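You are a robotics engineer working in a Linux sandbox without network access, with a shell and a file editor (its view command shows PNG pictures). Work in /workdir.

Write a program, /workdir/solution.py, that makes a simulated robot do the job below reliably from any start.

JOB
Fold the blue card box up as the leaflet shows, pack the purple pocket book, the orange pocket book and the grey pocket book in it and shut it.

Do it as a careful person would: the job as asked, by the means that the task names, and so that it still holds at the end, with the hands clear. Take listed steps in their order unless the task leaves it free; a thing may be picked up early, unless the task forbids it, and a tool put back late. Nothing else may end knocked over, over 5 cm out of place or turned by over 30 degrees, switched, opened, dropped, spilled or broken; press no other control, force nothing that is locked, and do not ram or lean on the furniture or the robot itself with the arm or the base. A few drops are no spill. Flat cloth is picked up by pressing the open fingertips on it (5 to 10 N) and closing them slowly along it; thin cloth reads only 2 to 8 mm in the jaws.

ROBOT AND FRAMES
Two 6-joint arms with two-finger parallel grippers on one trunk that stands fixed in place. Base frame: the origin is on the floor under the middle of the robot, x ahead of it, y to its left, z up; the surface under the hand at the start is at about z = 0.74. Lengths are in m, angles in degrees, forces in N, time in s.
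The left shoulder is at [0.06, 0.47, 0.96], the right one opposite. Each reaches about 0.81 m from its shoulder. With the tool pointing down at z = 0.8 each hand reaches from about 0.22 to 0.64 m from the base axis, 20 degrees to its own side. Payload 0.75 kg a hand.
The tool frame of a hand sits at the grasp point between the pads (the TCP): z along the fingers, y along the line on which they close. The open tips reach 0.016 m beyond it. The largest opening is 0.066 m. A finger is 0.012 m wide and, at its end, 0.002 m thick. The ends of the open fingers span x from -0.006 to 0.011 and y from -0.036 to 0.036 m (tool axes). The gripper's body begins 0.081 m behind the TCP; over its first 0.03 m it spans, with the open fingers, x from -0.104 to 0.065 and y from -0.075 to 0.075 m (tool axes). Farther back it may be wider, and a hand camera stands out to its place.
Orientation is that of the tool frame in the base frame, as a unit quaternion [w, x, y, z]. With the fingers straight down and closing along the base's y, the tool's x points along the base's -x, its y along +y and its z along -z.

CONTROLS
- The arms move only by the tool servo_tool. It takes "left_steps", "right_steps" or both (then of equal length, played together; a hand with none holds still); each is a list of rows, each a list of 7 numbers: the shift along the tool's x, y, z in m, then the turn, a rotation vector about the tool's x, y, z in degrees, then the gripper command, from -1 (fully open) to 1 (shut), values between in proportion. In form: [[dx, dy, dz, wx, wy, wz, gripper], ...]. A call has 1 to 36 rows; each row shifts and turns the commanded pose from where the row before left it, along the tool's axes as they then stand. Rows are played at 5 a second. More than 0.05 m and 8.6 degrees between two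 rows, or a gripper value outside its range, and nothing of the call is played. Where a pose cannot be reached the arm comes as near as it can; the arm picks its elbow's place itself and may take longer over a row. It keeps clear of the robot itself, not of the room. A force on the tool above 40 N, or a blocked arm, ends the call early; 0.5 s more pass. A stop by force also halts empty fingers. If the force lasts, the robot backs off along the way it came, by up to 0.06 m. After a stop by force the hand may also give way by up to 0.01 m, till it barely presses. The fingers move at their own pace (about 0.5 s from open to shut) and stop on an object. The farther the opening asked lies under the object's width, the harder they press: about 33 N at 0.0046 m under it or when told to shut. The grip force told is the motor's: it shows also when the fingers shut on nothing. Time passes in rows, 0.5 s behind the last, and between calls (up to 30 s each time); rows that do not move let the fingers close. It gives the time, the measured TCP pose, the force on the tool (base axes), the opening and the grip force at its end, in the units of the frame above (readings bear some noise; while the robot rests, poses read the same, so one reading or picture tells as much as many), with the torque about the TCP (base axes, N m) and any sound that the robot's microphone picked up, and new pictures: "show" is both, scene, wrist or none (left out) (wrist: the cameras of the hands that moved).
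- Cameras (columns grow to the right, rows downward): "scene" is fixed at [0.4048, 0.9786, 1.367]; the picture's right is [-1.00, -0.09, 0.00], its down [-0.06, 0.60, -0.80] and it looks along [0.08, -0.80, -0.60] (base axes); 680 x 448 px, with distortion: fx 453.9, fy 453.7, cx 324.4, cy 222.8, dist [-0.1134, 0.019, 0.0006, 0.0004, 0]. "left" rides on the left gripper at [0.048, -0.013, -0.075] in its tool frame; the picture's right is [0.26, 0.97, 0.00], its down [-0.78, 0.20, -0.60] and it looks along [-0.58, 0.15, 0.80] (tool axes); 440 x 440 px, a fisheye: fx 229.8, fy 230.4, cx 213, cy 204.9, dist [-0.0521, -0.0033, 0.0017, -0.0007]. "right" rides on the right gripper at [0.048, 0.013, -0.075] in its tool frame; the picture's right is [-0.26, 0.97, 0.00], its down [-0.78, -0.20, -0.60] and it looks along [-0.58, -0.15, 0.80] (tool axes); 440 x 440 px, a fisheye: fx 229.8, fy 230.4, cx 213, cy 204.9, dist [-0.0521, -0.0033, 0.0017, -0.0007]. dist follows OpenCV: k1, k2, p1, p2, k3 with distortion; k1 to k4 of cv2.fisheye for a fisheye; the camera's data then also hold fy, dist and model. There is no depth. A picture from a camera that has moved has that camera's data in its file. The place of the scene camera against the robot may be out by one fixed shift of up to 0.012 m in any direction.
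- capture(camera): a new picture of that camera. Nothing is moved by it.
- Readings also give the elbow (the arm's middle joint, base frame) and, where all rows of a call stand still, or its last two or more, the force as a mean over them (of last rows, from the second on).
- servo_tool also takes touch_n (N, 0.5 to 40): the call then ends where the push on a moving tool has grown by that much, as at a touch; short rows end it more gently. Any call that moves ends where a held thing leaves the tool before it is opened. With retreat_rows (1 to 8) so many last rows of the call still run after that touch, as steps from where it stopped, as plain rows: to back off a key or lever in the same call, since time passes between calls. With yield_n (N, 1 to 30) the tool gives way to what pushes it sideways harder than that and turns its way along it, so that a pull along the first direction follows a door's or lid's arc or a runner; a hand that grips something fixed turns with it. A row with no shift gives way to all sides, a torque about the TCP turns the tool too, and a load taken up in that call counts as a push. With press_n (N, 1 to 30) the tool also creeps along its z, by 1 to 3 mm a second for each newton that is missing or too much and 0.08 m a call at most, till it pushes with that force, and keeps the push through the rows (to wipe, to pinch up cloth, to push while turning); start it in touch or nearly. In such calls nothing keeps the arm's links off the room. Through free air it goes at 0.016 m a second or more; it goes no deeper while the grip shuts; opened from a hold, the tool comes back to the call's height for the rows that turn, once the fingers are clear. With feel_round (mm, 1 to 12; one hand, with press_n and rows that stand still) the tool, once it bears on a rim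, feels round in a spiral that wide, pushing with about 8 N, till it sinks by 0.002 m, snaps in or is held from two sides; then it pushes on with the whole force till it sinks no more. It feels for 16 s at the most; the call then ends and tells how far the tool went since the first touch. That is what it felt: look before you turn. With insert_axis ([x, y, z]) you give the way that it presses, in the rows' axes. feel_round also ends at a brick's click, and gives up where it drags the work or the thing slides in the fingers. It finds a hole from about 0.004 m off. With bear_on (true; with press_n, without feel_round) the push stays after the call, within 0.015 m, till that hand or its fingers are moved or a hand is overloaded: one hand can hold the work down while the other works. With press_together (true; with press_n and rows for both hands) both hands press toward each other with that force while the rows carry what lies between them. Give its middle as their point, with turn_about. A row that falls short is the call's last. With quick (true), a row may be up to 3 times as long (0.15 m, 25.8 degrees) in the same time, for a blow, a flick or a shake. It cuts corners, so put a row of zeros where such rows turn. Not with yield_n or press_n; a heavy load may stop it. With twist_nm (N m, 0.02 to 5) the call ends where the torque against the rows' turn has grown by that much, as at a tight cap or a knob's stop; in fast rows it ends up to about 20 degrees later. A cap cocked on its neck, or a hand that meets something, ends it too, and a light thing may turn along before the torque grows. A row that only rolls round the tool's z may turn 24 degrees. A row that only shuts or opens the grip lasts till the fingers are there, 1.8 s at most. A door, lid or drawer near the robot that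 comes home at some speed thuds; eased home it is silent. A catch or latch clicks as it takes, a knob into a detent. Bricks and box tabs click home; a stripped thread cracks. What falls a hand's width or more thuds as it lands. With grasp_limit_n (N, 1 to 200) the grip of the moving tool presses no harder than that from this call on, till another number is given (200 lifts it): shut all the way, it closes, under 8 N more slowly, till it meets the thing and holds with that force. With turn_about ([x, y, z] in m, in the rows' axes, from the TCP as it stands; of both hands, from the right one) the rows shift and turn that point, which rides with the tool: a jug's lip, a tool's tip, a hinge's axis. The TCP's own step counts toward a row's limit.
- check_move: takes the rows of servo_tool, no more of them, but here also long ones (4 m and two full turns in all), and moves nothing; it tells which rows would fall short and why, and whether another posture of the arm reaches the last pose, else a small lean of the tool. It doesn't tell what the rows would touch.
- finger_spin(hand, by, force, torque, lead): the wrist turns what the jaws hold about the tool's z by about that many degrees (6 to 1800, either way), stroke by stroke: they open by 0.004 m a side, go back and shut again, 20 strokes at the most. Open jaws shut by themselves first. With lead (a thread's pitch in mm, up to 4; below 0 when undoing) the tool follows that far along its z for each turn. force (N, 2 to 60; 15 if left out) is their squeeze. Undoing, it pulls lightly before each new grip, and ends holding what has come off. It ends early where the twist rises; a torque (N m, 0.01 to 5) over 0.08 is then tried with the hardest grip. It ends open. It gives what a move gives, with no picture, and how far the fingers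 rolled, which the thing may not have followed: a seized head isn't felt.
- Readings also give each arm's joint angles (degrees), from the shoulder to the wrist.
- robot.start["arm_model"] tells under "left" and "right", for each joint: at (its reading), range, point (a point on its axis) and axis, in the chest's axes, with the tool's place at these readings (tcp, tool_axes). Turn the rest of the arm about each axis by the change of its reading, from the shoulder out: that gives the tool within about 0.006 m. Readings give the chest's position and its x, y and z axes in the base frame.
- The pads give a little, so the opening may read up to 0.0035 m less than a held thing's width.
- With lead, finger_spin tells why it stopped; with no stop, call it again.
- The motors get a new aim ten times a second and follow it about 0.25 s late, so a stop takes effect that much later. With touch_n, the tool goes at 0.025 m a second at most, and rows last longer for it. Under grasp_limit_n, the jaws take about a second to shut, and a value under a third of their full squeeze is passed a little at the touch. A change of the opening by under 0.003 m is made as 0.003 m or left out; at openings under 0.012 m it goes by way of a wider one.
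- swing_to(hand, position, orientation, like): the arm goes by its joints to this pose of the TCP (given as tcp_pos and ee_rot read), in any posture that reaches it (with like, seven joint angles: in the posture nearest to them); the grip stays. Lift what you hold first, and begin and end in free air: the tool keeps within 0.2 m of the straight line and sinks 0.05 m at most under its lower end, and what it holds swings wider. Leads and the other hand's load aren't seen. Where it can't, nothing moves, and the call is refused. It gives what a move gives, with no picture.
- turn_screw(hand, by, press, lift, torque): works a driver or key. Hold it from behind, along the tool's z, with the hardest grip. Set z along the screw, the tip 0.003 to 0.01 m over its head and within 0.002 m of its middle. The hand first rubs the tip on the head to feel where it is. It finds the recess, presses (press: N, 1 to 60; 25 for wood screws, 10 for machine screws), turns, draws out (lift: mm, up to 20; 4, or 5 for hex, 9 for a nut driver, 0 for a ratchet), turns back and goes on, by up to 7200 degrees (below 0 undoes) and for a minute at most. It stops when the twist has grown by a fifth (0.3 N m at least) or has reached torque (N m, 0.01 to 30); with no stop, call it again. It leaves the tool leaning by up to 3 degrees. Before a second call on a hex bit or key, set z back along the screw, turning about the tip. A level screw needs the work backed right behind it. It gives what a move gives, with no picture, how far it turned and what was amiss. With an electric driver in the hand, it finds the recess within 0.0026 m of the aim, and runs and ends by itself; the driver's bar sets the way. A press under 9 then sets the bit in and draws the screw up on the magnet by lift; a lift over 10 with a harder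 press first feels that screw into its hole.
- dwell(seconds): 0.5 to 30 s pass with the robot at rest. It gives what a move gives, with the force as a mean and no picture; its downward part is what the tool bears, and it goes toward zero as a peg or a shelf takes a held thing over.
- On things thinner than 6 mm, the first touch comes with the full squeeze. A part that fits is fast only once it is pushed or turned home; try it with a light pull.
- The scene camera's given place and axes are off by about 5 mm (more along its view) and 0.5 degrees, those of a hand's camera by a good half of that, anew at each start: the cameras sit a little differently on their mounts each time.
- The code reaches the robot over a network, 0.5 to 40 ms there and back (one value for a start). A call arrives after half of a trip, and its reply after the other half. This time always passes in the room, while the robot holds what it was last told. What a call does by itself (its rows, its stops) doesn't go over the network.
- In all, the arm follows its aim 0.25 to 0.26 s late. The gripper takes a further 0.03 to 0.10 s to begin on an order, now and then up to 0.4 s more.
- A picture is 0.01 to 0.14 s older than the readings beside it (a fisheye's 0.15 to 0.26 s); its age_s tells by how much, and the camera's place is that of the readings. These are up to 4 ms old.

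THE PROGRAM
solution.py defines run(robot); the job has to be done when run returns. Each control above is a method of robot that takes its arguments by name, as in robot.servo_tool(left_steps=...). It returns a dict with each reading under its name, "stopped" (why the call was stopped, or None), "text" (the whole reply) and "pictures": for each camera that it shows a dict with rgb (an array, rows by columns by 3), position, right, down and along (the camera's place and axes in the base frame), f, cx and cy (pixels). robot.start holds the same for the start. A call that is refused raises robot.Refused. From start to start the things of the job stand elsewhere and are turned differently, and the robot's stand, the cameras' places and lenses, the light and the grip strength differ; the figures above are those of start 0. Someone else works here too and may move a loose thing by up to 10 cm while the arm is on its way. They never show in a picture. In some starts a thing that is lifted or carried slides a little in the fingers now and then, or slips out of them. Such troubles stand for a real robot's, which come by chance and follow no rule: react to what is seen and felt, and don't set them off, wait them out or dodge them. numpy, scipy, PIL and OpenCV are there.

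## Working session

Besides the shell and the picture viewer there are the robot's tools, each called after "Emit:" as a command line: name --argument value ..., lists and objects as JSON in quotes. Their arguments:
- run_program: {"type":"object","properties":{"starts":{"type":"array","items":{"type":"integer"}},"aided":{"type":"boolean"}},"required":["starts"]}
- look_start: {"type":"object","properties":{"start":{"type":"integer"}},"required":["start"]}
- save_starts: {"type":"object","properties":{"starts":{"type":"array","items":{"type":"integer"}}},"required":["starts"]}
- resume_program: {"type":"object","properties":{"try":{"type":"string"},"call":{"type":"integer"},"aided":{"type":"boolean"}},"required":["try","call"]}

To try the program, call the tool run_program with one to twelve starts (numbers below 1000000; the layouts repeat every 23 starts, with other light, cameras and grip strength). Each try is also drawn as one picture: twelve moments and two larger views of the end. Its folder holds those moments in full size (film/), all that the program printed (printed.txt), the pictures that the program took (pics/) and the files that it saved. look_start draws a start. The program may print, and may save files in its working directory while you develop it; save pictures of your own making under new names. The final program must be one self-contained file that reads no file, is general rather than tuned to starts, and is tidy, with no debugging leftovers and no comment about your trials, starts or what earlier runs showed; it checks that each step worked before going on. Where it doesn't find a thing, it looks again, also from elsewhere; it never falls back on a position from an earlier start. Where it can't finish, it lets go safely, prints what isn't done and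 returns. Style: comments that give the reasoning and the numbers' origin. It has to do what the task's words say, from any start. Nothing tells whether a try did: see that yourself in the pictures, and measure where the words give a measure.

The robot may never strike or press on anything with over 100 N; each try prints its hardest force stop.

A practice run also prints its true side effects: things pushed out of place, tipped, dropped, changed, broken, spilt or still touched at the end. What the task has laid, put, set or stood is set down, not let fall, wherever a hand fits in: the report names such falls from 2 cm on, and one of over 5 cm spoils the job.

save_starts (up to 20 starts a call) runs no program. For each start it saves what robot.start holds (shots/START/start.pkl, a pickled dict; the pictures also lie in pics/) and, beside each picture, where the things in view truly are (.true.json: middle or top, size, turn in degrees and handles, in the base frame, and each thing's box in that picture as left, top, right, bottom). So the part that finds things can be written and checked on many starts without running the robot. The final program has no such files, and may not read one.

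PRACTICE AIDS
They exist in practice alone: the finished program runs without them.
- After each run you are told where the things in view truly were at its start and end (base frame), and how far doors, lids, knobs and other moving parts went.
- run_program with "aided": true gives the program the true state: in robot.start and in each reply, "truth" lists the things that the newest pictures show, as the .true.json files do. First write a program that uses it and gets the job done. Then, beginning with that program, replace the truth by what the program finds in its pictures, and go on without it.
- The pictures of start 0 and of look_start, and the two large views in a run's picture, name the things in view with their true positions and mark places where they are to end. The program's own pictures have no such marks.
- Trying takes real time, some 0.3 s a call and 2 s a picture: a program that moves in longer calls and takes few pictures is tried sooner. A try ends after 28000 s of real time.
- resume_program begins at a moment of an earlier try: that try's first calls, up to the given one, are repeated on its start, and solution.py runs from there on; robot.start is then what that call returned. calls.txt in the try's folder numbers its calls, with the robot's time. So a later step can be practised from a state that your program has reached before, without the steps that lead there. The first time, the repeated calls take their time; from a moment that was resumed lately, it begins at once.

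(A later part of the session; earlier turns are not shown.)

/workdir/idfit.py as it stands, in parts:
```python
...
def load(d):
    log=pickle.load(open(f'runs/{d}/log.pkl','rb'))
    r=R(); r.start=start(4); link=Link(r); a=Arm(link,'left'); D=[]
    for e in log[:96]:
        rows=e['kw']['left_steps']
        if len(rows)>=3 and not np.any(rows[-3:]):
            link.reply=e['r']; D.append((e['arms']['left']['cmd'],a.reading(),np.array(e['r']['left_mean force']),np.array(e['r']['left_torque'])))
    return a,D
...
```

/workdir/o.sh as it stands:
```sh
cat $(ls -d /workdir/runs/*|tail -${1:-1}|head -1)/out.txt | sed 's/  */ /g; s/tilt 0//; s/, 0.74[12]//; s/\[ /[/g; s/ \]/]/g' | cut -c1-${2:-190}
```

Emit:
run_program --starts '[0,8,11,12,19,21]' --aided true

```text
start 0: the program ran to its end; ended at 1691 s after 931 calls; force stops 0; side effects: grey pocket book was let fall 4 cm into its place; picture: runs/085_start0/film.png
truly, at the start (base frame, m): blue card box middle [0.435, 0.379, 0.741], turned -69.0 degrees; purple pocket book middle [0.607, 0.123, 0.748], turned 177.0 degrees; blue card box inside top [0.437, 0.38, 0.743], turned -69.0 degrees; orange pocket book middle [0.441, 0.113, 0.748], turned -138.0 degrees; grey pocket book middle [0.369, -0.145, 0.748], turned 179.0 degrees; letter i block middle [0.288, -0.001, 0.752], turned -83.0 degrees; blue card box back wall middle [0.518, 0.411, 0.741], turned to -0.0 degrees (shut 90.0, open 0.0); blue card box front wall middle [0.353, 0.348, 0.741], turned to -0.0 degrees (shut 90.0, open 0.0); blue card box left side middle [0.388, 0.502, 0.741], turned to 0.0 degrees (shut 90.0, open 0.0); blue card box wall top middle [0.327, 0.338, 0.741], turned to -0.0 degrees (shut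 90.0, open 0.0); blue card box left back ear middle [0.47, 0.533, 0.741], turned to 0.0 degrees (shut 90.0, open 0.0); blue card box right side middle [0.482, 0.257, 0.741], turned to 0.0 degrees (shut 90.0, open 0.0); blue card box inner wall middle [0.302, 0.329, 0.741], turned to -0.0 degrees (shut 90.0, open 0.0); blue card box left front ear middle [0.304, 0.469, 0.741], turned to -0.0 degrees (shut 90.0, open 0.0); blue card box lid middle [0.595, 0.441, 0.741], turned to -0.0 degrees (shut 90.0, open 0.0); blue card box right back ear middle [0.564, 0.289, 0.741], turned to 0.0 degrees (shut 90.0, open 0.0)
truly, at the end (base frame, m): blue card box middle [0.293, 0.25, 0.741], turned -99.0 degrees; purple pocket book middle [0.313, 0.318, 0.751], turned 81.0 degrees; blue card box inside top [0.295, 0.25, 0.743], turned -99.0 degrees; orange pocket book middle [0.303, 0.175, 0.751], turned -101.0 degrees; grey pocket book middle [0.311, 0.229, 0.751], turned 79.0 degrees; blue card box wall top middle [0.233, 0.26, 0.789], turned to 94.9 degrees (shut 90.0, open 0.0); blue card box right back ear middle [0.351, 0.158, 0.766], turned to 64.9 degrees (shut 90.0, open 0.0); blue card box inner wall middle [0.237, 0.26, 0.765], turned to 84.3 degrees (shut 90.0, open 0.0); blue card box right side middle [0.276, 0.145, 0.766], turned to 89.8 degrees (shut 90.0, open 0.0); blue card box front wall middle [0.229, 0.261, 0.766], turned to 89.4 degrees (shut 90.0, open 0.0); blue card box back wall middle [0.38, 0.236, 0.742], turned to 0.0 degrees (shut 90.0, open 0.0); blue card box left back ear middle [0.367, 0.318, 0.765], turned to 87.0 degrees (shut 90.0, open 0.0); blue card box left side middle [0.31, 0.355, 0.766], turned to 91.4 degrees (shut 90.0, open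 0.0); blue card box lid middle [0.462, 0.223, 0.742], turned to -0.0 degrees (shut 90.0, open 0.0); blue card box right lid wing middle [0.449, 0.123, 0.759], turned to 93.0 degrees (shut 90.0, open 0.0); blue card box left lid wing middle [0.481, 0.323, 0.759], turned to 92.9 degrees (shut 90.0, open 0.0)
truly, parts that move: blue card box back wall turns from 90 (shut) to 0 (open) degrees: -0 at the start, -0.9 to 1.7 on the way, 0 at the end; blue card box front wall turns from 90 (shut) to 0 (open) degrees: -0 at the start, -0.1 to 90.6 on the way, 89.4 at the end; blue card box left side turns from 90 (shut) to 0 (open) degrees: 0 at the start, 0 to 155.5 on the way, 91.4 at the end; blue card box wall top turns from 90 (shut) to 0 (open) degrees: -0 at the start, -0 to 138.6 on the way, 94.9 at the end; blue card box left back ear turns from 90 (shut) to 0 (open) degrees: 0 at the start, -61.4 to 150.3 on the way, 87 at the end; blue card box right side turns from 90 (shut) to 0 (open) degrees: 0 at the start, 0 to 159.2 on the way, 89.8 at the end; blue card box inner wall turns from 90 (shut) to 0 (open) degrees: -0 at the start, -1.2 to 110.1 on the way, 84.3 at the end; blue card box left front ear turns from 90 (shut) to 0 (open) degrees: -0 at the start, -61.4 to 150.5 on the way, 89.6 at the end
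EXC

start 8: the program ran to its end; ended at 451 s after 231 calls; force stops 0; side effects: none; picture: runs/085_start8/film.png
truly, at the start (base frame, m): blue card box middle [0.47, 0.047, 0.741], turned 66.0 degrees; purple pocket book middle [0.59, -0.184, 0.748], turned 111.0 degrees; blue card box inside top [0.469, 0.047, 0.743], turned 66.0 degrees; orange pocket book middle [0.402, -0.191, 0.748], turned 105.0 degrees; grey pocket book middle [0.325, -0.317, 0.748], turned 49.0 degrees; letter i block middle [0.28, -0.232, 0.752], turned -81.0 degrees; blue card box lid middle [0.314, 0.117, 0.741], turned to -0.0 degrees (shut 90.0, open 0.0); blue card box left lid wing middle [0.262, 0.009, 0.741], turned to 0.0 degrees (shut 90.0, open 0.0); blue card box lid flap middle [0.242, 0.149, 0.741], turned to 0.0 degrees (shut 90.0, open 0.0); letter r block middle [0.52, -0.383, 0.752], turned -89.0 degrees; blue card box back wall middle [0.39, 0.083, 0.741], turned to -0.0 degrees (shut 90.0, open 0.0); blue card box left back ear middle [0.337, -0.036, 0.741], turned to 0.0 degrees (shut 90.0, open 0.0); blue card box left front ear middle [0.499, -0.109, 0.741], turned to -0.0 degrees (shut 90.0, open 0.0); blue card box left side middle [0.417, -0.073, 0.741], turned to 0.0 degrees (shut 90.0, open 0.0); star block middle [0.59, -0.383, 0.752], turned -88.0 degrees; blue card box right lid wing middle [0.36, 0.227, 0.741], turned to 0.0 degrees (shut 90.0, open 0.0)
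truly, at the end (base frame, m): blue card box middle [0.473, 0.094, 0.742], turned 57.0 degrees; purple pocket book middle [0.59, -0.184, 0.748], turned 111.0 degrees; blue card box inside top [0.472, 0.095, 0.743], turned 57.0 degrees; orange pocket book middle [0.402, -0.191, 0.748], turned 105.0 degrees; grey pocket book middle [0.325, -0.317, 0.748], turned 49.0 degrees; blue card box right side middle [0.531, 0.182, 0.766], turned to 91.2 degrees (shut 90.0, open 0.0); blue card box right front ear middle [0.611, 0.149, 0.766], turned to -32.7 degrees (shut 90.0, open 0.0); blue card box front wall middle [0.547, 0.045, 0.742], turned to 0.0 degrees (shut 90.0, open 0.0); blue card box wall top middle [0.57, 0.03, 0.742], turned to -0.0 degrees (shut 90.0, open 0.0); blue card box right back ear middle [0.469, 0.24, 0.766], turned to -32.8 degrees (shut 90.0, open 0.0); blue card box inner wall middle [0.593, 0.016, 0.742], turned to -0.0 degrees (shut 90.0, open 0.0); blue card box left side middle [0.416, 0.006, 0.766], turned to 93.2 degrees (shut 90.0, open 0.0); blue card box back wall middle [0.4, 0.142, 0.742], turned to 0.0 degrees (shut 90.0, open 0.0); blue card box left front ear middle [0.477, -0.055, 0.766], turned to -35.7 degrees (shut 90.0, open 0.0); blue card box left back ear middle [0.338, 0.037, 0.766], turned to -35.8 degrees (shut 90.0, open 0.0); blue card box lid middle [0.33, 0.187, 0.742], turned to -0.0 degrees (shut 90.0, open 0.0)
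truly, parts that move: blue card box lid turns from 90 (shut) to 0 (open) degrees: -0 at the start, -0 to -0 on the way, -0 at the end; blue card box left lid wing turns from 90 (shut) to 0 (open) degrees: 0 at the start, 0 to 0 on the way, 0 at the end; blue card box lid flap turns from 90 (shut) to 0 (open) degrees: 0 at the start, 0 to 0 on the way, 0 at the end; blue card box back wall turns from 90 (shut) to 0 (open) degrees: -0 at the start, -0 to 0.1 on the way, 0 at the end; blue card box left back ear turns from 90 (shut) to 0 (open) degrees: 0 at the start, -73.5 to 0.2 on the way, -35.8 at the end; blue card box left front ear turns from 90 (shut) to 0 (open) degrees: -0 at the start, -73.5 to -0 on the way, -35.7 at the end; blue card box left side turns from 90 (shut) to 0 (open) degrees: 0 at the start, 0 to 159.5 on the way, 93.2 at the end; blue card box right lid wing turns from 90 (shut) to 0 (open) degrees: 0 at the start, 0 to 0 on the way, 0 at the end
EXC

start 11: the program ran to its end; ended at 1296 s after 750 calls; force stops 1, the hardest at 49 N; side effects: none; picture: runs/085_start11/film.png
truly, at the start (base frame, m): blue card box middle [0.353, 0.349, 0.741], turned -107.0 degrees; purple pocket book middle [0.349, 0.001, 0.748], turned -69.0 degrees; blue card box inside top [0.355, 0.348, 0.743], turned -107.0 degrees; orange pocket book middle [0.529, 0.073, 0.748], turned -164.0 degrees; grey pocket book middle [0.424, -0.194, 0.748], turned -90.0 degrees; letter i block middle [0.295, -0.07, 0.752], turned -75.0 degrees; blue card box right side middle [0.316, 0.223, 0.741], turned to 0.0 degrees (shut 90.0, open 0.0); blue card box right back ear middle [0.4, 0.199, 0.741], turned to 0.0 degrees (shut 90.0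, open 0.0); blue card box right front ear middle [0.23, 0.249, 0.741], turned to -0.0 degrees (shut 90.0, open 0.0); blue card box front wall middle [0.269, 0.374, 0.741], turned to -0.0 degrees (shut 90.0, open 0.0); blue card box back wall middle [0.438, 0.323, 0.741], turned to -0.0 degrees (shut 90.0, open 0.0); blue card box right lid wing middle [0.486, 0.184, 0.741], turned to 0.0 degrees (shut 90.0, open 0.0); blue card box wall top middle [0.242, 0.382, 0.741], turned to -0.0 degrees (shut 90.0, open 0.0); blue card box inner wall middle [0.217, 0.389, 0.741], turned to -0.0 degrees (shut 90.0, open 0.0); blue card box left side middle [0.391, 0.474, 0.741], turned to 0.0 degrees (shut 90.0, open 0.0); blue card box left front ear middle [0.304, 0.499, 0.741], turned to -0.0 degrees (shut 90.0, open 0.0)
truly, at the end (base frame, m): blue card box middle [0.42, 0.207, 0.742], turned -99.0 degrees; purple pocket book middle [0.349, 0.001, 0.748], turned -69.0 degrees; blue card box inside top [0.422, 0.207, 0.743], turned -99.0 degrees; orange pocket book middle [0.339, -0.121, 0.748], turned 121.0 degrees; grey pocket book middle [0.424, -0.194, 0.748], turned -90.0 degrees; blue card box wall top middle [0.36, 0.216, 0.791], turned to 70.4 degrees (shut 90.0, open 0.0); blue card box inner wall middle [0.364, 0.216, 0.768], turned to 107.4 degrees (shut 90.0, open 0.0); blue card box front wall middle [0.357, 0.217, 0.766], turned to 89.6 degrees (shut 90.0, open 0.0); blue card box right back ear middle [0.469, 0.119, 0.765], turned to 87.1 degrees (shut 90.0, open 0.0); blue card box left back ear middle [0.493, 0.275, 0.765], turned to 87.7 degrees (shut 90.0, open 0.0); blue card box right side middle [0.403, 0.102, 0.766], turned to 91.6 degrees (shut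 90.0, open 0.0); blue card box left side middle [0.437, 0.311, 0.766], turned to 91.4 degrees (shut 90.0, open 0.0); blue card box back wall middle [0.507, 0.193, 0.742], turned to -0.1 degrees (shut 90.0, open 0.0); blue card box lid middle [0.589, 0.18, 0.742], turned to 0.0 degrees (shut 90.0, open 0.0); blue card box right lid wing middle [0.573, 0.061, 0.742], turned to 0.4 degrees (shut 90.0, open 0.0); blue card box left lid wing middle [0.611, 0.298, 0.742], turned to 0.1 degrees (shut 90.0, open 0.0)
truly, parts that move: blue card box right side turns from 90 (shut) to 0 (open) degrees: 0 at the start, 0 to 158.9 on the way, 91.6 at the end; blue card box right back ear turns from 90 (shut) to 0 (open) degrees: 0 at the start, -72.1 to 151.1 on the way, 87.1 at the end; blue card box right front ear turns from 90 (shut) to 0 (open) degrees: -0 at the start, -72.1 to 150.9 on the way, 89.6 at the end; blue card box front wall turns from 90 (shut) to 0 (open) degrees: -0 at the start, -0.1 to 90 on the way, 89.6 at the end; blue card box back wall turns from 90 (shut) to 0 (open) degrees: -0 at the start, -0.6 to 1.1 on the way, -0.1 at the end; blue card box right lid wing turns from 90 (shut) to 0 (open) degrees: 0 at the start, 0 to 0.4 on the way, 0.4 at the end; blue card box wall top turns from 90 (shut) to 0 (open) degrees: -0 at the start, -0 to 144.2 on the way, 70.4 at the end; blue card box inner wall turns from 90 (shut) to 0 (open) degrees: -0 at the start, -1.4 to 109.8 on the way, 107.4 at the end
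EXC

start 12: the program ran to its end; ended at 1063 s after 603 calls; force stops 0; side effects: none; picture: runs/085_start12/film.png
truly, at the start (base frame, m): blue card box middle [0.349, 0.143, 0.741], turned -82.0 degrees; purple pocket book middle [0.408, -0.211, 0.748], turned 55.0 degrees; blue card box inside top [0.351, 0.144, 0.743], turned -82.0 degrees; orange pocket book middle [0.516, -0.07, 0.748], turned 139.0 degrees; grey pocket book middle [0.327, -0.466, 0.748], turned -54.0 degrees; letter i block middle [0.278, -0.211, 0.752], turned -85.0 degrees; blue card box right side middle [0.367, 0.014, 0.741], turned to 0.0 degrees (shut 90.0, open 0.0); blue card box front wall middle [0.261, 0.131, 0.741], turned to -0.0 degrees (shut 90.0, open 0.0); blue card box right front ear middle [0.278, 0.002, 0.741], turned to -0.0 degrees (shut 90.0, open 0.0); blue card box wall top middle [0.234, 0.128, 0.741], turned to -0.0 degrees (shut 90.0, open 0.0); blue card box back wall middle [0.436, 0.155, 0.741], turned to -0.0 degrees (shut 90.0, open 0.0); letter r block middle [0.508, -0.375, 0.752], turned -93.0 degrees; blue card box inner wall middle [0.208, 0.124, 0.741], turned to -0.0 degrees (shut 90.0, open 0.0); blue card box right back ear middle [0.453, 0.026, 0.741], turned to 0.0 degrees (shut 90.0, open 0.0); blue card box left side middle [0.331, 0.273, 0.741], turned to 0.0 degrees (shut 90.0, open 0.0); blue card box left front ear middle [0.242, 0.261, 0.741], turned to -0.0 degrees (shut 90.0, open 0.0)
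truly, at the end (base frame, m): blue card box middle [0.366, 0.17, 0.742], turned -85.0 degrees; purple pocket book middle [0.408, -0.211, 0.748], turned 55.0 degrees; blue card box inside top [0.368, 0.17, 0.743], turned -85.0 degrees; orange pocket book middle [0.516, -0.07, 0.748], turned 139.0 degrees; grey pocket book middle [0.327, -0.466, 0.748], turned -54.0 degrees; blue card box wall top middle [0.305, 0.165, 0.791], turned to 70.4 degrees (shut 90.0, open 0.0); blue card box inner wall middle [0.309, 0.165, 0.768], turned to 107.3 degrees (shut 90.0, open 0.0); blue card box front wall middle [0.302, 0.164, 0.766], turned to 89.6 degrees (shut 90.0, open 0.0); blue card box right back ear middle [0.434, 0.096, 0.765], turned to 87.8 degrees (shut 90.0, open 0.0); blue card box left back ear middle [0.422, 0.253, 0.765], turned to 87.0 degrees (shut 90.0, open 0.0); blue card box right side middle [0.375, 0.064, 0.766], turned to 91.8 degrees (shut 90.0, open 0.0); blue card box left side middle [0.357, 0.275, 0.766], turned to 91.4 degrees (shut 90.0, open 0.0); blue card box back wall middle [0.454, 0.177, 0.742], turned to -0.0 degrees (shut 90.0, open 0.0); blue card box lid middle [0.537, 0.184, 0.742], turned to 0.1 degrees (shut 90.0, open 0.0); blue card box right lid wing middle [0.55, 0.065, 0.742], turned to 0.7 degrees (shut 90.0, open 0.0); blue card box left lid wing middle [0.53, 0.303, 0.742], turned to 0.4 degrees (shut 90.0, open 0.0)
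truly, parts that move: blue card box right side turns from 90 (shut) to 0 (open) degrees: 0 at the start, 0 to 159.3 on the way, 91.8 at the end; blue card box front wall turns from 90 (shut) to 0 (open) degrees: -0 at the start, -0.1 to 90 on the way, 89.6 at the end; blue card box right front ear turns from 90 (shut) to 0 (open) degrees: -0 at the start, -73.3 to 152.5 on the way, 89.6 at the end; blue card box wall top turns from 90 (shut) to 0 (open) degrees: -0 at the start, -0 to 140.4 on the way, 70.4 at the end; blue card box back wall turns from 90 (shut) to 0 (open) degrees: -0 at the start, -0.6 to 2.2 on the way, -0 at the end; blue card box inner wall turns from 90 (shut) to 0 (open) degrees: -0 at the start, -1.1 to 110.1 on the way, 107.3 at the end; blue card box right back ear turns from 90 (shut) to 0 (open) degrees: 0 at the start, -73.3 to 152.2 on the way, 87.8 at the end; blue card box left side turns from 90 (shut) to 0 (open) degrees: 0 at the start, 0 to 154.4 on the way, 91.4 at the end
EXC

start 19: the program ran to its end; ended at 1693 s after 996 calls; force stops 2, the hardest at 49 N; side effects: book box on the floor; pocket book purple on the floor; pocket book grey on the floor; picture: runs/085_start19/film.png
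truly, at the start (base frame, m): blue card box middle [0.387, 0.118, 0.741], turned -48.0 degrees; purple pocket book middle [0.559, -0.207, 0.748], turned -47.0 degrees; blue card box inside top [0.389, 0.119, 0.743], turned -48.0 degrees; orange pocket book middle [0.555, -0.081, 0.748], turned -122.0 degrees; grey pocket book middle [0.438, -0.147, 0.748], turned -170.0 degrees; letter i block middle [0.324, -0.253, 0.752], turned -74.0 degrees; blue card box front wall middle [0.322, 0.059, 0.741], turned to -0.0 degrees (shut 90.0, open 0.0); blue card box wall top middle [0.301, 0.041, 0.741], turned to -0.0 degrees (shut 90.0, open 0.0); blue card box right front ear middle [0.407, -0.039, 0.741], turned to -0.0 degrees (shut 90.0, open 0.0); blue card box inner wall middle [0.281, 0.023, 0.741], turned to -0.0 degrees (shut 90.0, open 0.0); blue card box left front ear middle [0.233, 0.155, 0.741], turned to -0.0 degrees (shut 90.0, open 0.0); blue card box left side middle [0.3, 0.215, 0.741], turned to 0.0 degrees (shut 90.0, open 0.0); blue card box back wall middle [0.453, 0.177, 0.741], turned to -0.0 degrees (shut 90.0, open 0.0); blue card box right side middle [0.475, 0.021, 0.741], turned to 0.0 degrees (shut 90.0, open 0.0); blue card box left back ear middle [0.365, 0.274, 0.741], turned to 0.0 degrees (shut 90.0, open 0.0); blue card box right back ear middle [0.54, 0.079, 0.741], turned to 0.0 degrees (shut 90.0, open 0.0)
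truly, at the end (base frame, m): blue card box middle [0.375, 0.445, 0.109], turned 176.0 degrees; blue card box inside top [0.377, 0.446, 0.109], turned 176.0 degrees; grey pocket book middle [0.542, 0.51, 0.011], turned 44.0 degrees; letter i block middle [0.324, -0.253, 0.752], turned -74.0 degrees; letter r block middle [0.58, -0.374, 0.752], turned -82.0 degrees
truly, parts that move: blue card box front wall turns from 90 (shut) to 0 (open) degrees: -0 at the start, -0.1 to 90.6 on the way, 89.5 at the end; blue card box wall top turns from 90 (shut) to 0 (open) degrees: -0 at the start, -0 to 138.9 on the way, 81 at the end; blue card box right front ear turns from 90 (shut) to 0 (open) degrees: -0 at the start, -70.7 to 147.6 on the way, 89.6 at the end; blue card box inner wall turns from 90 (shut) to 0 (open) degrees: -0 at the start, -1.1 to 110 on the way, 99.1 at the end; blue card box left front ear turns from 90 (shut) to 0 (open) degrees: -0 at the start, -69.2 to 150.6 on the way, 89.6 at the end; blue card box left side turns from 90 (shut) to 0 (open) degrees: 0 at the start, 0 to 157.9 on the way, 89.8 at the end; blue card box back wall turns from 90 (shut) to 0 (open) degrees: -0 at the start, -0.7 to 90.5 on the way, 64.4 at the end; blue card box right side turns from 90 (shut) to 0 (open) degrees: 0 at the start, 0 to 158.5 on the way, 90 at the end
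EXC

start 21: the program ran to its end; ended at 1679 s after 962 calls; force stops 0; side effects: none; picture: runs/085_start21/film.png
truly, at the start (base frame, m): blue card box middle [0.499, 0.335, 0.741], turned 107.0 degrees; purple pocket book middle [0.458, -0.039, 0.748], turned 88.0 degrees; blue card box inside top [0.497, 0.335, 0.743], turned 107.0 degrees; orange pocket book middle [0.578, 0.107, 0.748], turned 177.0 degrees; grey pocket book middle [0.358, -0.144, 0.748], turned 144.0 degrees; blue card box back wall middle [0.414, 0.31, 0.741], turned to -0.0 degrees (shut 90.0, open 0.0); blue card box right back ear middle [0.377, 0.435, 0.741], turned to 0.0 degrees (shut 90.0, open 0.0); blue card box lid middle [0.335, 0.286, 0.741], turned to 0.0 degrees (shut 90.0, open 0.0); blue card box right side middle [0.461, 0.46, 0.741], turned to 0.0 degrees (shut 90.0, open 0.0); blue card box front wall middle [0.583, 0.361, 0.741], turned to -0.0 degrees (shut 90.0, open 0.0); blue card box right lid wing middle [0.297, 0.399, 0.741], turned to 0.0 degrees (shut 90.0, open 0.0); blue card box left back ear middle [0.452, 0.185, 0.741], turned to 0.0 degrees (shut 90.0, open 0.0); blue card box left side middle [0.536, 0.21, 0.741], turned to 0.0 degrees (shut 90.0, open 0.0); blue card box wall top middle [0.609, 0.369, 0.741], turned to -0.0 degrees (shut 90.0, open 0.0); blue card box right front ear middle [0.547, 0.486, 0.741], turned to -0.0 degrees (shut 90.0, open 0.0); blue card box left lid wing middle [0.367, 0.17, 0.741], turned to 0.0 degrees (shut 90.0, open 0.0)
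truly, at the end (base frame, m): blue card box middle [0.337, 0.176, 0.742], turned -80.0 degrees; purple pocket book middle [0.343, 0.248, 0.752], turned -78.0 degrees; blue card box inside top [0.338, 0.176, 0.743], turned -80.0 degrees; orange pocket book middle [0.358, 0.131, 0.752], turned 99.0 degrees; grey pocket book middle [0.352, 0.186, 0.752], turned 99.0 degrees; blue card box lid flap middle [0.454, 0.196, 0.895], turned to 61.9 degrees (shut 90.0, open 0.0); blue card box lid middle [0.454, 0.196, 0.825], turned to 42.2 degrees (shut 90.0, open 0.0); blue card box left lid wing middle [0.42, 0.294, 0.832], turned to 91.1 degrees (shut 90.0, open 0.0); blue card box right lid wing middle [0.455, 0.093, 0.832], turned to 90.5 degrees (shut 90.0, open 0.0); blue card box wall top middle [0.277, 0.165, 0.789], turned to 95.1 degrees (shut 90.0, open 0.0); blue card box left back ear middle [0.383, 0.265, 0.766], turned to 88.3 degrees (shut 90.0, open 0.0); blue card box right back ear middle [0.411, 0.108, 0.766], turned to 87.7 degrees (shut 90.0, open 0.0); blue card box inner wall middle [0.28, 0.166, 0.765], turned to 84.0 degrees (shut 90.0, open 0.0); blue card box front wall middle [0.273, 0.164, 0.766], turned to 89.4 degrees (shut 90.0, open 0.0); blue card box back wall middle [0.42, 0.19, 0.755], turned to 33.3 degrees (shut 90.0, open 0.0); blue card box left side middle [0.318, 0.281, 0.766], turned to 89.9 degrees (shut 90.0, open 0.0)
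truly, parts that move: blue card box back wall turns from 90 (shut) to 0 (open) degrees: -0 at the start, -1 to 90.5 on the way, 33.3 at the end; blue card box right back ear turns from 90 (shut) to 0 (open) degrees: 0 at the start, -56.1 to 150.9 on the way, 87.7 at the end; blue card box lid turns from 90 (shut) to 0 (open) degrees: 0 at the start, -0.1 to 77.9 on the way, 42.2 at the end; blue card box right side turns from 90 (shut) to 0 (open) degrees: 0 at the start, 0 to 154 on the way, 89.8 at the end; blue card box front wall turns from 90 (shut) to 0 (open) degrees: -0 at the start, -0.1 to 90.1 on the way, 89.4 at the end; blue card box right lid wing turns from 90 (shut) to 0 (open) degrees: 0 at the start, 0 to 157.8 on the way, 90.5 at the end; blue card box left back ear turns from 90 (shut) to 0 (open) degrees: 0 at the start, -70.5 to 152.3 on the way, 88.3 at the end; blue card box left side turns from 90 (shut) to 0 (open) degrees: 0 at the start, 0 to 158.5 on the way, 89.9 at the end
EXC
```

```bash
cd /workdir && cat o.py; for s in 0 8 11 12 19 21; do echo "== $s"; grep -E " o=" runs/085_start$s/out.txt | sed -E 's/tips.*open//; s/ F .*//' | tr '\n' ';'; echo; grep -E "checkpoint|arm was|fell" runs/085_start$s/out.txt | sed 's/checkpoint //' | cut -c1-70 | tr '\n' ';'; tail -2 runs/085_start$s/out.txt | head -1; done
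```

```text
import sys,glob,re
# o.py [run glob|-] [from call] [regex]: compact log, only angles that changed
a=sys.argv[1:]+['']*3
d=sorted(glob.glob('/workdir/runs/*'))[-1] if a[0] in('','-') else glob.glob('/workdir/runs/'+a[0])[0]
last={};n=0;on=False;lb=''
for l in open(d+'/out.txt'):
    def f(m):
        k,v=m.group(1),float(m.group(2))
        if abs(last.get(k,0)-v)<1: return ''
        last[k]=v; return '%s=%.0f '%(k,v)
    if l[0]=='#': on=int(l.split()[0][1:])>=int(a[1] or 0)
    if not on or not re.search(a[2],l) or re.match(r'\s+[~^]+$|.*checkpoint',l): continue
    if l[0]==' ' and 'File' not in l: continue
    l=re.sub(r'\b([A-Z]{2,3})=(-?[\d.]+) ',f,l.rstrip())
    l=re.sub(r'\s+',' ',l).replace('[ ','[').replace(' ]',']').replace('tilt 0','').replace('. ',' ').replace('.]',']').replace('File "solution.py", ','')
    l=re.sub(r', 0\.74[12]','',l).replace('[0.','[.').replace(', 0.',' .').replace('| box ','|').replace('tips ','').replace('open ','o')
    if '|' in l:
        h,b=l.rsplit('|',1); l=h+('' if b==lb else '|'+b); lb=b
    print(l[:200]); n+=1
    if n>70: print('...'); break
== 0
#68 left side o=65.1 O=62.7  62.2 7.2;#121 right side o=64.8 O=62.4  61.4 5.7;#285 wall top o=57.0 O=55.8  54.8 0.0;#301 wall top o=60.3 O=58.9  54.8 0.0;#316 wall top o=57.0 O=55.8  55.5 0.6;#333 wall top o=60.7 O=59.2  58.8 8.3;#416 front wall o=62.2 O=60.1  59.6 6.8;#600 left lid wing o=59.2 O=56.4  54.8 0.1;#617 left lid wing o=58.5 O=55.6  55.1 0.2;#631 left lid wing o=57.3 O=54.0  55.9 0.1;#683 right lid wing o=64.8 O=61.3  60.7 7.3;#725 lid flap o=64.4 O=60.8  60.3 7.4;
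#54 found;#108 left side;#182 right side;#182 sides;#275 ears;#456 front;#549 rolled;#579 locked;#752 flap;<run_path>.Failed: the grey book does not get to its place
== 8
#80 right side o=61.0 O=59.0  58.7 7.9;#149 left side o=65.0 O=62.6  54.1 0.0;#166 left side o=63.0 O=60.3  59.8 9.3;
#55 found;#125 right side;#228 left side;#228 sides;<run_path>.Failed: the box cannot be brought within reach
== 11
#65 left side o=65.4 O=63.0  53.7 0.1;#82 left side o=64.2 O=61.7  59.1 5.0;#149 right side o=63.0 O=60.8  60.3 8.4;#344 wall top o=61.8 O=60.2  59.7 8.4;#441 front wall o=64.5 O=62.2  61.5 7.3;
#55 found;#138 left side;#206 right side;#206 sides;#332 ears;#469 front;#562 the left arm was stopped in row 5 (left hand): the force on the t;#575 rolled;#575 front;#653 rolled;<run_path>.Failed: the front wall does not lock
== 12
#66 left side o=63.8 O=61.6  61.1 6.1;#120 right side o=63.0 O=60.8  59.7 9.3;#314 wall top o=63.0 O=61.3  60.9 7.5;#399 front wall o=63.9 O=61.6  60.7 8.8;
#55 found;#107 left side;#197 right side;#197 sides;#290 ears;#426 front;#479 rolled;<run_path>.Failed: the front wall does not lock
== 19
#64 left side o=58.0 O=56.3  56.0 1.5;#160 right side o=63.0 O=60.8  53.7 0.0;#175 right side o=64.3 O=61.3  59.5 6.9;#393 wall top o=62.0 O=60.4  60.2 7.5;#480 front wall o=62.5 O=60.4  58.5 4.6;#606 left lid wing o=62.0 O=58.9  58.3 7.4;#644 right lid wing o=65.0 O=61.4  60.7 7.0;#686 lid flap o=65.3 O=61.5  61.2 7.2;
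#55 found;#111 the left arm was stopped in row 9 (left hand): the force on the t;#135 left side;#261 right side;#261 sides;#369 ears;#508 front;#567 rolled;#581 locked;#732 flap;#890 packed;#978 the left arm was stopped in row 2 (left hand): the force on the t;<run_path>.Failed: the box does not look as it should
== 21
#67 right side o=62.4 O=60.3  60.1 7.7;#121 left side o=56.9 O=55.3  53.8 0.1;#139 left side o=64.4 O=62.1  61.2 7.1;#319 wall top o=65.5 O=63.6  63.2 6.6;#386 front wall o=59.7 O=57.9  57.3 2.5;#624 left lid wing o=63.2 O=59.9  59.7 6.3;#666 right lid wing o=65.5 O=61.9  61.2 6.7;#706 lid flap o=65.1 O=61.4  61.2 7.2;
#54 found;#108 right side;#201 left side;#201 sides;#291 ears;#483 front;#581 rolled;#596 locked;#751 flap;#877 packed;#929 the right arm was stopped in row 10 (right hand): the arm was blo;<run_path>.Failed: the box does not look as it should
```

```bash
cd /workdir && cat tr.py; python3 o.py 085_start0 276 | head -14; python3 tr.py 085_start0 'wall top' 278-285;  python3 tr.py 085_start0 'left lid wing' 593-600; python3 tr.py 085_start21 'left side' 114-121
```

```text
# tr.py run name from to: fingertips in the true crease frame
exec(open('L.py').read()); exec(open('dev/hooks.py').read()); import sys
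d=glob.glob('runs/'+sys.argv[1])[0]; LOG=pickle.load(open(d+'/log.pkl','rb')); link=R(); link.reply={}
rng=[tuple(map(int,a.split('-'))) for a in sys.argv[3:]]
for e in LOG:
    link.reply={**link.reply,**e['r']}
    if any(a<=e['n']<=b for a,b in rng):
        arm=Arm.__new__(Arm); arm.__dict__.update(e['arms']['left']['all']); arm.link=link
        B=true_box(link,Box(np.eye(4))); C=B.place@(B.crease(sys.argv[2]) if sys.argv[2]!='-' else np.eye(4)); T=inverse(C)@arm.pose(); o=arm.gap()
        t=sorted([apply(T,TIP+(0,s*o/2,0)) for s in (-1,1)],key=lambda p:p[0] if sys.argv[2]!='-' else p[1])
        print(e['n'],np.round(t[0],1),np.round(t[1],1),'o%.1f'%o,link.reply['left_grasp_force'],np.round(C[:3,:3].T@link.reply['left_contact_force']),np.round(C[:3,:3].T@link.reply['left_torque'],2),B.angles.get(sys.argv[2]) or [round(B.angles[k]) for k in ('front wall','wall top','inner wall')],tru(link)['box']['centre'][2])
#281 met [53.2 -0.6 -1.1] [-12.4 1.9 4.4] o65.9 0.3 F [8 -6 11] LS=92 RS=92 LFE=88 RFE=88 LBE=88 RBE=89 |[.438 .361] -43 
#285 wall top o=57.0 O=55.8 [50.8 0.1 20.8] [-0.5 0.7 1.8] o54.8 0.0 F [10 -7 27] |[.437 .36] -43 
#290 see 0.99 167 err [3.8 0.3] -0.3 rfe+4 |[.438 .361] -43 
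#297 met [53.2 1 -1.2] [-12.4 2.4 4.6] o65.9 1.4 F [8 -6 9] 
#301 wall top o=60.3 O=58.9 [49.5 0.8 20.7] [-1.9 1.3 1.7] o54.8 0.0 F [10 -4 24] |[.437 .36] -43 
#306 see 0.99 167 err [4 0.9] -0.2 rfe+4 |[.438 .361] -43 
#312 met [53.2 0.7 -1.1] [-12.4 2.3 4.7] o65.9 0.6 F [8 -4 10] 
#316 wall top o=57.0 O=55.8 [51 1.9 21.3] [-1 2.1 1.9] o55.5 0.6 F [9 -3 24] WT=14 IW=13 |[.437 .361] -43 
#321 see 0.99 167 err [4.1 0.7] -0.3 rfe+4 |[.438 .362] -43 
#329 met [53.2 -0.7 -1] [-12.5 -0 4.6] o65.9 0.3 F [7 -3 8] 
#333 wall top o=60.7 O=59.2 [51.4 -0.6 22.2] [-3.7 -0.6 1.6] o58.8 8.3 F [10 -9 28] IW=14 |[.437 .36] -43 
#334 wall top top 45 d=8 O=56.5 [35.5 -0.6 41.2] [-3.8 -0.4 2.6] o55.1 9.0 F [8 -10 26] WT=41 
#340 see 0.99 167 err [4 0.6] -0.3 rfe+4 WT=19 IW=-1 |[.439 .361] -42 
#350 wall top top 45 d=10 O=53.3 [31.5 -1.2 36.3] [-2.4 -0.5 2.7] o47.7 6.5 F [8 -7 19] WT=54 IW=13 |[.439 .362] -42 
278 [-5.1  3.8  7.6] [60.5  3.4  1. ] o65.9 0.0 [-0.  3. -4.] [ 0.16  0.02 -0.05] [1, 0, 0] 0.742
279 [-5.1  1.9  3.8] [60.4  1.6 -2.8] o65.9 0.1 [ 1. -3.  8.] [-0.05 -0.24 -0.01] [1, 0, 0] 0.742
280 [-5.2  2.   3.8] [60.4  1.6 -2.8] o65.9 0.1 [ 0.  0. 11.] [-0.22 -0.39 -0.02] [1, 0, 0] 0.742
281 [-5.3  4.8  3.7] [60.2  2.  -2.8] o65.9 0.3 [ 8. -7. 11.] [-0.25 -0.41 -0.19] [1, 0, 0] 0.742
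282 [-5.5  3.5  1.4] [60.2  1.8 -2.1] o65.9 0.0 [ 0. -3. 17.] [-0.26 -0.55 -0.2 ] [0, 0, 0] 0.742
283 [-3.3  3.8  1.4] [53.6  3.5 -0.9] o57.0 0.2 [ 1. -6. 14.] [0.01 0.37 0.02] 0.2 0.742
284 [-3.4  3.7  1.4] [53.2  3.4  1. ] o56.6 0.0 [ 4. -0. 17.] [0.06 0.56 0.05] 0.2 0.742
285 [-3.6  3.7  1.8] [47.7  2.8 21. ] o54.8 0.0 [10. -7. 27.] [-0.02  0.55 -0.  ] 0.4 0.742
593 [-25.3   2.4   8.3] [40.3  1.8  2.5] o65.9 0.1 [0. 6. 2.] [ 0.12  0.01 -0.01] 0.4 0.742
594 [-25.5   0.4   4.7] [40.1 -0.5 -1.1] o65.9 0.1 [1. 3. 1.] [0.18 0.01 0.01] 0.4 0.742
595 [-25.2  -1.    4.2] [40.4 -2.  -1.3] o65.9 0.0 [-0.  2.  4.] [-0.11 -0.09  0.01] 0.4 0.742
596 [-28.9  -0.9   4.1] [36.8 -1.3 -1.3] o65.9 0.4 [ 5. -0.  6.] [ 0.21 -0.2  -0.02] 0.4 0.742
597 [-29.1   0.4   1.4] [36.7  0.2 -1.3] o65.9 0.0 [ 1.  0. 11.] [-0.16  0.44  0.06] 0.4 0.742
598 [-25.5   0.5   1.3] [33.6  0.4 -1.1] o59.2 6.8 [ 0.  1. 10.] [-0.15  0.43  0.07] 0.7 0.742
599 [-25.7   0.4   1.3] [33.1  0.3  0.9] o58.8 6.4 [ 3.  2. 22.] [-0.21  0.7  -0.06] 3.7 0.742
600 [-25.6   0.2   2. ] [25.6  0.2 21.4] o54.8 0.1 [ 7.  6. 25.] [ 0.03  0.59 -0.02] 9.3 0.742
114 [-15.3   1.4   4.9] [50.   2.  -1.2] o65.5 0.0 [-2. -2.  2.] [-0.01 -0.07  0.02] [0, 0, 0] 0.742
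115 [-12.6   2.7   4.2] [52.7  2.9 -1.3] o65.5 0.0 [-1. -1.  1.] [-0.08  0.16 -0.05] [0, 0, 0] 0.742
116 [-12.5   2.4   4. ] [52.7  2.8 -1.5] o65.5 0.0 [-6. -6.  5.] [ 0.12 -0.17  0.  ] [0, 0, 0] 0.742
117 [-21.    0.1   4.8] [44.6  0.1 -1.5] o65.9 1.4 [10.  7.  1.] [-0.12 -0.08  0.01] [0, 0, 0] 0.742
118 [-20.5  -0.2   1.2] [44.9 -0.1 -1.7] o65.5 0.0 [6. 5. 7.] [-0.03  0.31  0.  ] [0, 0, 0] 0.741
119 [-12.   -0.4   1.1] [44.9 -0.3 -1.5] o56.9 0.8 [6. 3. 6.] [-0.07  0.42  0.01] 0.1 0.741
120 [-12.1  -0.5   1.1] [44.4 -0.4  0.7] o56.6 0.2 [11.  7. 18.] [-0.12  0.64 -0.03] 2.6 0.741
121 [-12.1   0.    1.5] [38.3  0.4 20.3] o53.8 0.1 [ 7.  5. 23.] [-0.2   0.47 -0.16] [0, 0, 0] 0.741
```

```bash
cd /workdir && python3 o.py 085_start12 455 | head -42 | cut -c1-150
```

```text
#458 push [36.5 -68.3 38.7] [37.1 -2.3 38.7] o66.0 1.4 F [-7 -8 3] LS=92 RS=92 LFE=90 RFE=90 LBE=88 RBE=88 FW=86 WT=84 IW=1 |[.366 .163] -86 
#459 lean [35.9 -66.6 38.3] [35.3 -11.1 74.1] o66.0 1.3 F [1 -4 1] |[.367 .164] -87 
#460 over [34.2 -64.1 37.9] [33.9 -19 67.7] o54.1 0.0 F [0 -2 3] |[.37 .164] -88 
#461 wrap [33.6 -63.5 37.4] [33.7 -17.5 53.8] o48.8 1.3 F [-5 -5 2] WT=89 |[.371 .164] -88 
#462 wrap [33.8 -63.4 36.8] [34.1 -17.7 37.7] o45.7 0.3 F [-4 -5 4] FW=88 WT=99 IW=12 
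#463 wrap [34.1 -62.4 22.1] [33.9 -21.6 22.1] o40.8 6.0 F [1 -2 8] IW=34 
#464 wrap [32.7 -61.9 5] [32.6 -30.3 4.9] o31.6 2.7 F [2 2 6] FW=89 IW=53 
#467 shut [35.3 -56.7 10.3] [35 -39.9 9.4] o16.9 27.3 F [3 3 -6] WT=76 IW=94 BW=2 |[.374 .163 .744] -86 tilt 2
#468 shut [35.5 -58.2 10.1] [35.4 -49.9 10] o8.3 28.5 F [6 5 -7] FW=90 WT=70 IW=110 |[.372 .164 .745] -86 tilt 2
#479 see 0.99 175 err [-3 -0.1] 0.8 rs-2 fw-2 wt+2 iw-2 IW=108 |[.369 .163] -85 
#486 shut [-38.6 -63.8 9.4] [-38.7 -55.5 9.4] o8.3 32.1 F [4 3 -5] IW=110 BW=-0 |[.371 .162 .746] -85 tilt 1
#498 shut [40.2 -65.8 9.3] [40.2 -57.5 9.3] o8.3 32.0 F [4 2 -4] |[.369 .164 .746] -85 
#508 ridge [31.7 -57.5 52.9] [-34.1 -57.8 53] o65.8 0.9 F [-1 -0 27] IW=108 |[.368 .165] -85 
#513 see 0.99 183 err [-3.6 -0.3] 0.8 rs-2 fw-2 wt+20 iw-17 
#518 shut [-40.1 -65.6 8.8] [-40.1 -57.3 8.8] o8.3 32.4 F [3 2 -5] IW=110 |[.367 .165 .745] -84 
#526 shut [40.4 -65.9 10.7] [40.4 -57.6 10.7] o8.3 31.7 F [5 3 -5] |[.367 .166 .747] -85 
#536 ridge [32.7 -57.9 53.3] [-32.7 -58 53.1] o65.4 0.1 F [3 1 26] IW=107 |[.367 .167] -85 
#541 see 0.99 181 err [-3 0.2] 0.7 rs-2 fw-2 wt+20 iw-17 
#545 shut [-40.8 -65 9.1] [-40.8 -56.7 9.1] o8.3 31.4 F [2 2 -4] IW=110 |[.367 .166 .746] -85 
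#554 shut [38.5 -65.3 9.6] [38.6 -57 9.6] o8.3 32.0 F [3 2 -5] |[.367 .168 .747] -85 
#567 ridge [32.7 -57.7 53.2] [-33.1 -57.7 53.2] o65.8 0.1 F [2 2 26] IW=108 |[.367 .168] -85 
#572 see 0.99 182 err [-3.1 -0.3] 0.8 rs-2 fw-2 wt+20 iw-17 |[.367 .169] -85 
#580 shut [-41.7 -66.7 5.5] [-41.6 -58.4 5.5] o8.3 31.9 F [1 1 0] IW=110 |[.365 .17] -85 
#588 shut [39.7 -64.9 6.4] [39.7 -56.6 6.4] o8.3 32.2 F [3 2 -4] |[.367 .169 .744] -85 
#598 ridge [32.7 -56.9 53.1] [-32.8 -56.8 52.9] o65.5 0.1 F [5 3 31] IW=107 |[.366 .169] -85 
#603 see 0.99 183 err [-2.7 0.6] 0.8 rs-2 fw-2 wt+20 iw-17 |[.366 .17] -85 
#603 Traceback (most recent call last):
 line 1976, in run
 line 2034, in main
 line 1775, in lock_front
<run_path>.Failed: the front wall does not lock
```

```bash
cd /workdir && for s in 0 19 21 11; do echo == $s; python3 o.py 085_start$s 500 'shut|SOUND|ridge' | head -16 | sed -E 's/\|.*//; s/LS=.*LFE=[0-9]+//' | cut -c1-120; done
```

```text
== 0
#537 shut [33.9 -61.5 4.9] [34 -38.6 3.7] o22.9 25.9 F [4 7 -7]  RFE=90 RBE=88 FW=89 WT=90 IW=72 
#538 shut [33.8 -60.4 4.9] [33.9 -51.9 4.7] o8.5 28.4 F [2 5 -7] FW=90 WT=70 IW=110 
#554 shut [-41.6 -56 5] [-41.5 -64.1 5.1] o8.1 32.3 F [2 4 0] LBE=87 
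#564 shut [39.4 -57.8 5.7] [39.4 -65.9 5.7] o8.1 33.0 F [3 3 0] WT=71 IW=109 
#566 SOUND heard: click, click
#574 ridge [33 -57.5 51.4] [-32.9 -57.5 51] o65.9 0.0 F [1 2 27] WT=95 IW=84 
== 19
#552 shut [32.2 -64.9 4.1] [32.2 -39.4 2.9] o25.5 23.4 F [2 5 -4]  RFE=90 LBE=88 RBE=87 FW=89 WT=97 IW=62 
#553 shut [32.5 -64.6 4.9] [32.4 -42.1 4.6] o22.5 22.7 F [4 11 -7] WT=89 IW=74 
#554 shut [32.6 -64.6 5.3] [32.4 -48.9 5.6] o15.8 17.4 F [3 8 -5] RS=92 WT=74 IW=97 
#555 shut [32.4 -64.8 5.8] [32.3 -56 6.3] o8.8 23.3 F [3 8 -6] FW=90 WT=70 IW=110 
#556 shut [31.7 -66.2 8.7] [31.7 -57.9 8.7] o8.3 21.8 F [-3 -4 -3] BW=1 RW=1 
#558 SOUND heard: click, click
#576 ridge [31.8 -59.2 50.3] [-34.2 -59.1 50.3] o66.0 0.0 F [3 6 25] RS=89 WT=91 IW=88 
#986 SOUND heard: thud, thud, thud, thud
 line 1914, in shut
== 21
#567 shut [36.5 -58.6 4.7] [36.2 -34.1 3.6] o24.6 24.6 F [3 5 -6]  RFE=90 LBE=88 RBE=88 FW=89 WT=94 IW=67 
#568 shut [37.9 -59.8 6.3] [37.9 -40.3 6.2] o19.5 23.0 F [3 4 -5] WT=81 IW=85 
#569 shut [38.4 -56.5 7.3] [38.3 -47.1 7.6] o9.4 22.7 F [3 4 -4] FW=90 WT=70 IW=109 RW=1 
#570 shut [37.3 -57.3 10] [37.4 -48.7 10] o8.6 23.9 F [-1 -0 -8] WT=73 IW=108 BW=2 
#572 SOUND heard: click, click
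#591 ridge [32.2 -57 50.4] [-32.9 -56.2 50.2] o65.1 0.1 F [5 3 22] WT=94 IW=85 
 line 1909, in shut
== 11
#626 shut [35.9 -52.9 12.4] [35.8 -29.2 11.9] o23.7 27.7 F [4 8 -4]  RFE=90 LBE=88 RBE=88 FW=89 WT=97 IW=62 
#627 shut [35.2 -57 12.7] [34.8 -33.9 12.9] o23.1 25.4 F [4 8 -5] 
#628 shut [35.5 -58.2 12.5] [35.2 -35.7 13.5] o22.5 23.8 F [4 7 -4] WT=96 IW=64 
#629 shut [36.9 -60.7 11.1] [36.8 -38.2 12.8] o22.5 23.5 F [4 6 -4] 
#630 shut [36.9 -61.2 10.8] [36.7 -39.4 13.1] o21.9 28.0 F [4 6 -4] WT=94 IW=65 
#631 shut [36.7 -60.9 10.8] [36.6 -39.5 13.8] o21.6 27.3 F [3 5 -5] 
#634 shut [35.4 -52.4 12.4] [35.3 -29.3 11.9] o23.1 25.8 F [4 8 -5] BW=1 
#635 shut [35 -57.1 12.6] [34.6 -34.3 12.7] o22.8 24.5 F [4 8 -5] WT=93 IW=67 
#636 shut [36.6 -60.2 11.2] [36.6 -38 11.9] o22.2 23.8 F [4 6 -4] 
#637 shut [36.9 -60.2 11.6] [36.9 -38.9 13.1] o21.3 25.5 F [4 6 -4] WT=90 IW=71 
#638 shut [36.4 -60.2 11.1] [36.2 -41.4 13.1] o18.9 25.7 F [4 6 -5] WT=84 IW=81 BW=-0 
#639 shut [35.8 -60.4 10.7] [35.7 -43.2 13] o17.4 20.7 F [4 6 -6] WT=80 IW=87 
#642 shut [36.8 -48.3 11.3] [36.8 -40.2 11.1] o8.1 29.5 F [3 6 -3] FW=90 WT=71 IW=109 BW=1 
#660 shut [-39.5 -56.5 8.6] [-39.6 -64.9 8.5] o8.4 29.3 F [2 5 -5] BW=-0 
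#672 shut [39.3 -57.3 6.5] [39.3 -65.7 6.5] o8.4 29.0 F [3 4 -5] 
#682 ridge [33.7 -57.5 53.2] [-31.7 -57.2 53] o65.4 0.0 F [1 2 26] IW=108 
```

```bash
cd /workdir && cat > bi.py <<'E'
import pickle,sys,glob,numpy as np
np.set_printoptions(precision=2,suppress=True,linewidth=170)
for g in sys.argv[1:]:
    L=pickle.load(open(glob.glob('runs/'+g)[0]+'/log.pkl','rb')); print(g)
    for e in L[100::130]:
        b=e['arms']['left']['all']['bias']; print(e['n'],'play',(b[0]-b[1])/2,'mean',(b[0]+b[1])/2)
E
python3 bi.py 085_start11 085_start12 085_start0 080_start11
```

```text
085_start11
101 play [ 0.07  0.13 -0.   -0.09 -0.12  0.01] mean [-0.13  0.2   0.22  0.33 -0.15 -0.26]
231 play [ 0.03  0.12 -0.07 -0.23 -0.2  -0.02] mean [-0.07  0.17  0.11  0.2   0.04 -0.01]
361 play [ 0.    0.14  0.01  0.06 -0.02 -0.15] mean [ 0.12 -0.4   0.76  0.18 -0.18  0.25]
491 play [ 0.08  0.19  0.31 -0.16  0.03 -0.15] mean [ 0.28  0.52 -0.53  0.05  0.24  0.57]
621 play [-0.    0.07  0.2  -0.14 -0.03  0.  ] mean [0.35 0.09 0.41 0.07 0.34 0.24]
085_start12
101 play [-0.03  0.01 -0.1  -0.09 -0.03 -0.13] mean [-0.11  0.17  0.14  0.36 -0.21 -0.33]
231 play [ 0.03  0.02 -0.25 -0.2  -0.25 -0.14] mean [ 0.06 -0.18  1.02  0.14 -0.82  0.07]
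361 play [-0.04 -0.02 -0.05 -0.14 -0.11 -0.07] mean [-0.02  0.25  0.09  0.12 -0.23 -0.34]
491 play [-0.03  0.28  0.15 -0.09 -0.09  0.04] mean [-0.05 -0.26  0.21  0.42 -0.48 -0.63]
085_start0
101 play [-0.09  0.08  0.   -0.15  0.05 -0.12] mean [-0.02  0.27 -0.    0.03 -0.08 -0.02]
231 play [-0.03  0.05 -0.07 -0.17 -0.02 -0.17] mean [-0.07  0.3   0.   -0.02 -0.01 -0.28]
361 play [ 0.07  0.01 -0.14 -0.14 -0.16 -0.  ] mean [ 0.09  0.81 -0.23 -0.18 -0.53 -0.08]
491 play [-0.06 -0.02 -0.06 -0.06  0.01 -0.1 ] mean [ 0.14  1.19 -0.32 -0.17 -0.28 -0.05]
621 play [-0.01  0.   -0.15 -0.08  0.03 -0.04] mean [ 0.08  0.97  0.03 -0.25 -0.47  0.09]
751 play [-0.05  0.06 -0.02 -0.14  0.01 -0.11] mean [-0.22  0.85  0.25 -0.16 -1.07 -0.5 ]
881 play [0.06 0.24 0.1  0.5  0.16 0.54] mean [-0.21  0.72  1.58  0.36 -1.59 -1.16]
080_start11
101 play [-0.03  0.01 -0.03 -0.19  0.02  0.17] mean [ 0.    0.19  0.07  0.2  -0.12 -0.15]
231 play [-0.07 -0.   -0.04 -0.18 -0.1   0.01] mean [-0.01  0.21  0.04  0.18 -0.16 -0.11]
361 play [-0.    0.03  0.06  0.12 -0.03  0.1 ] mean [-0.06  0.61 -0.44  0.19 -0.06 -0.43]
491 play [ 0.07  0.07  0.12 -0.12  0.03  0.04] mean [-0.09  0.65 -0.92  0.22  0.45 -0.62]
621 play [ 0.07  0.12  0.35 -0.12 -0.06 -0.01] mean [ 0.05  1.17 -1.85  0.02  0.99 -0.36]
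751 play [ 0.08  0.71 -0.08 -0.19 -0.06  0.06] mean [ 0.17 -0.4  -1.31  0.84  1.48 -1.15]
881 play [0.03 0.17 0.34 0.06 0.16 0.08] mean [-0.34 -0.53 -0.11  1.25  0.93 -1.74]
1011 play [0.25 0.61 0.53 0.21 0.27 0.55] mean [-0.24  0.06 -1.06  0.99  1.66 -1.51]
```

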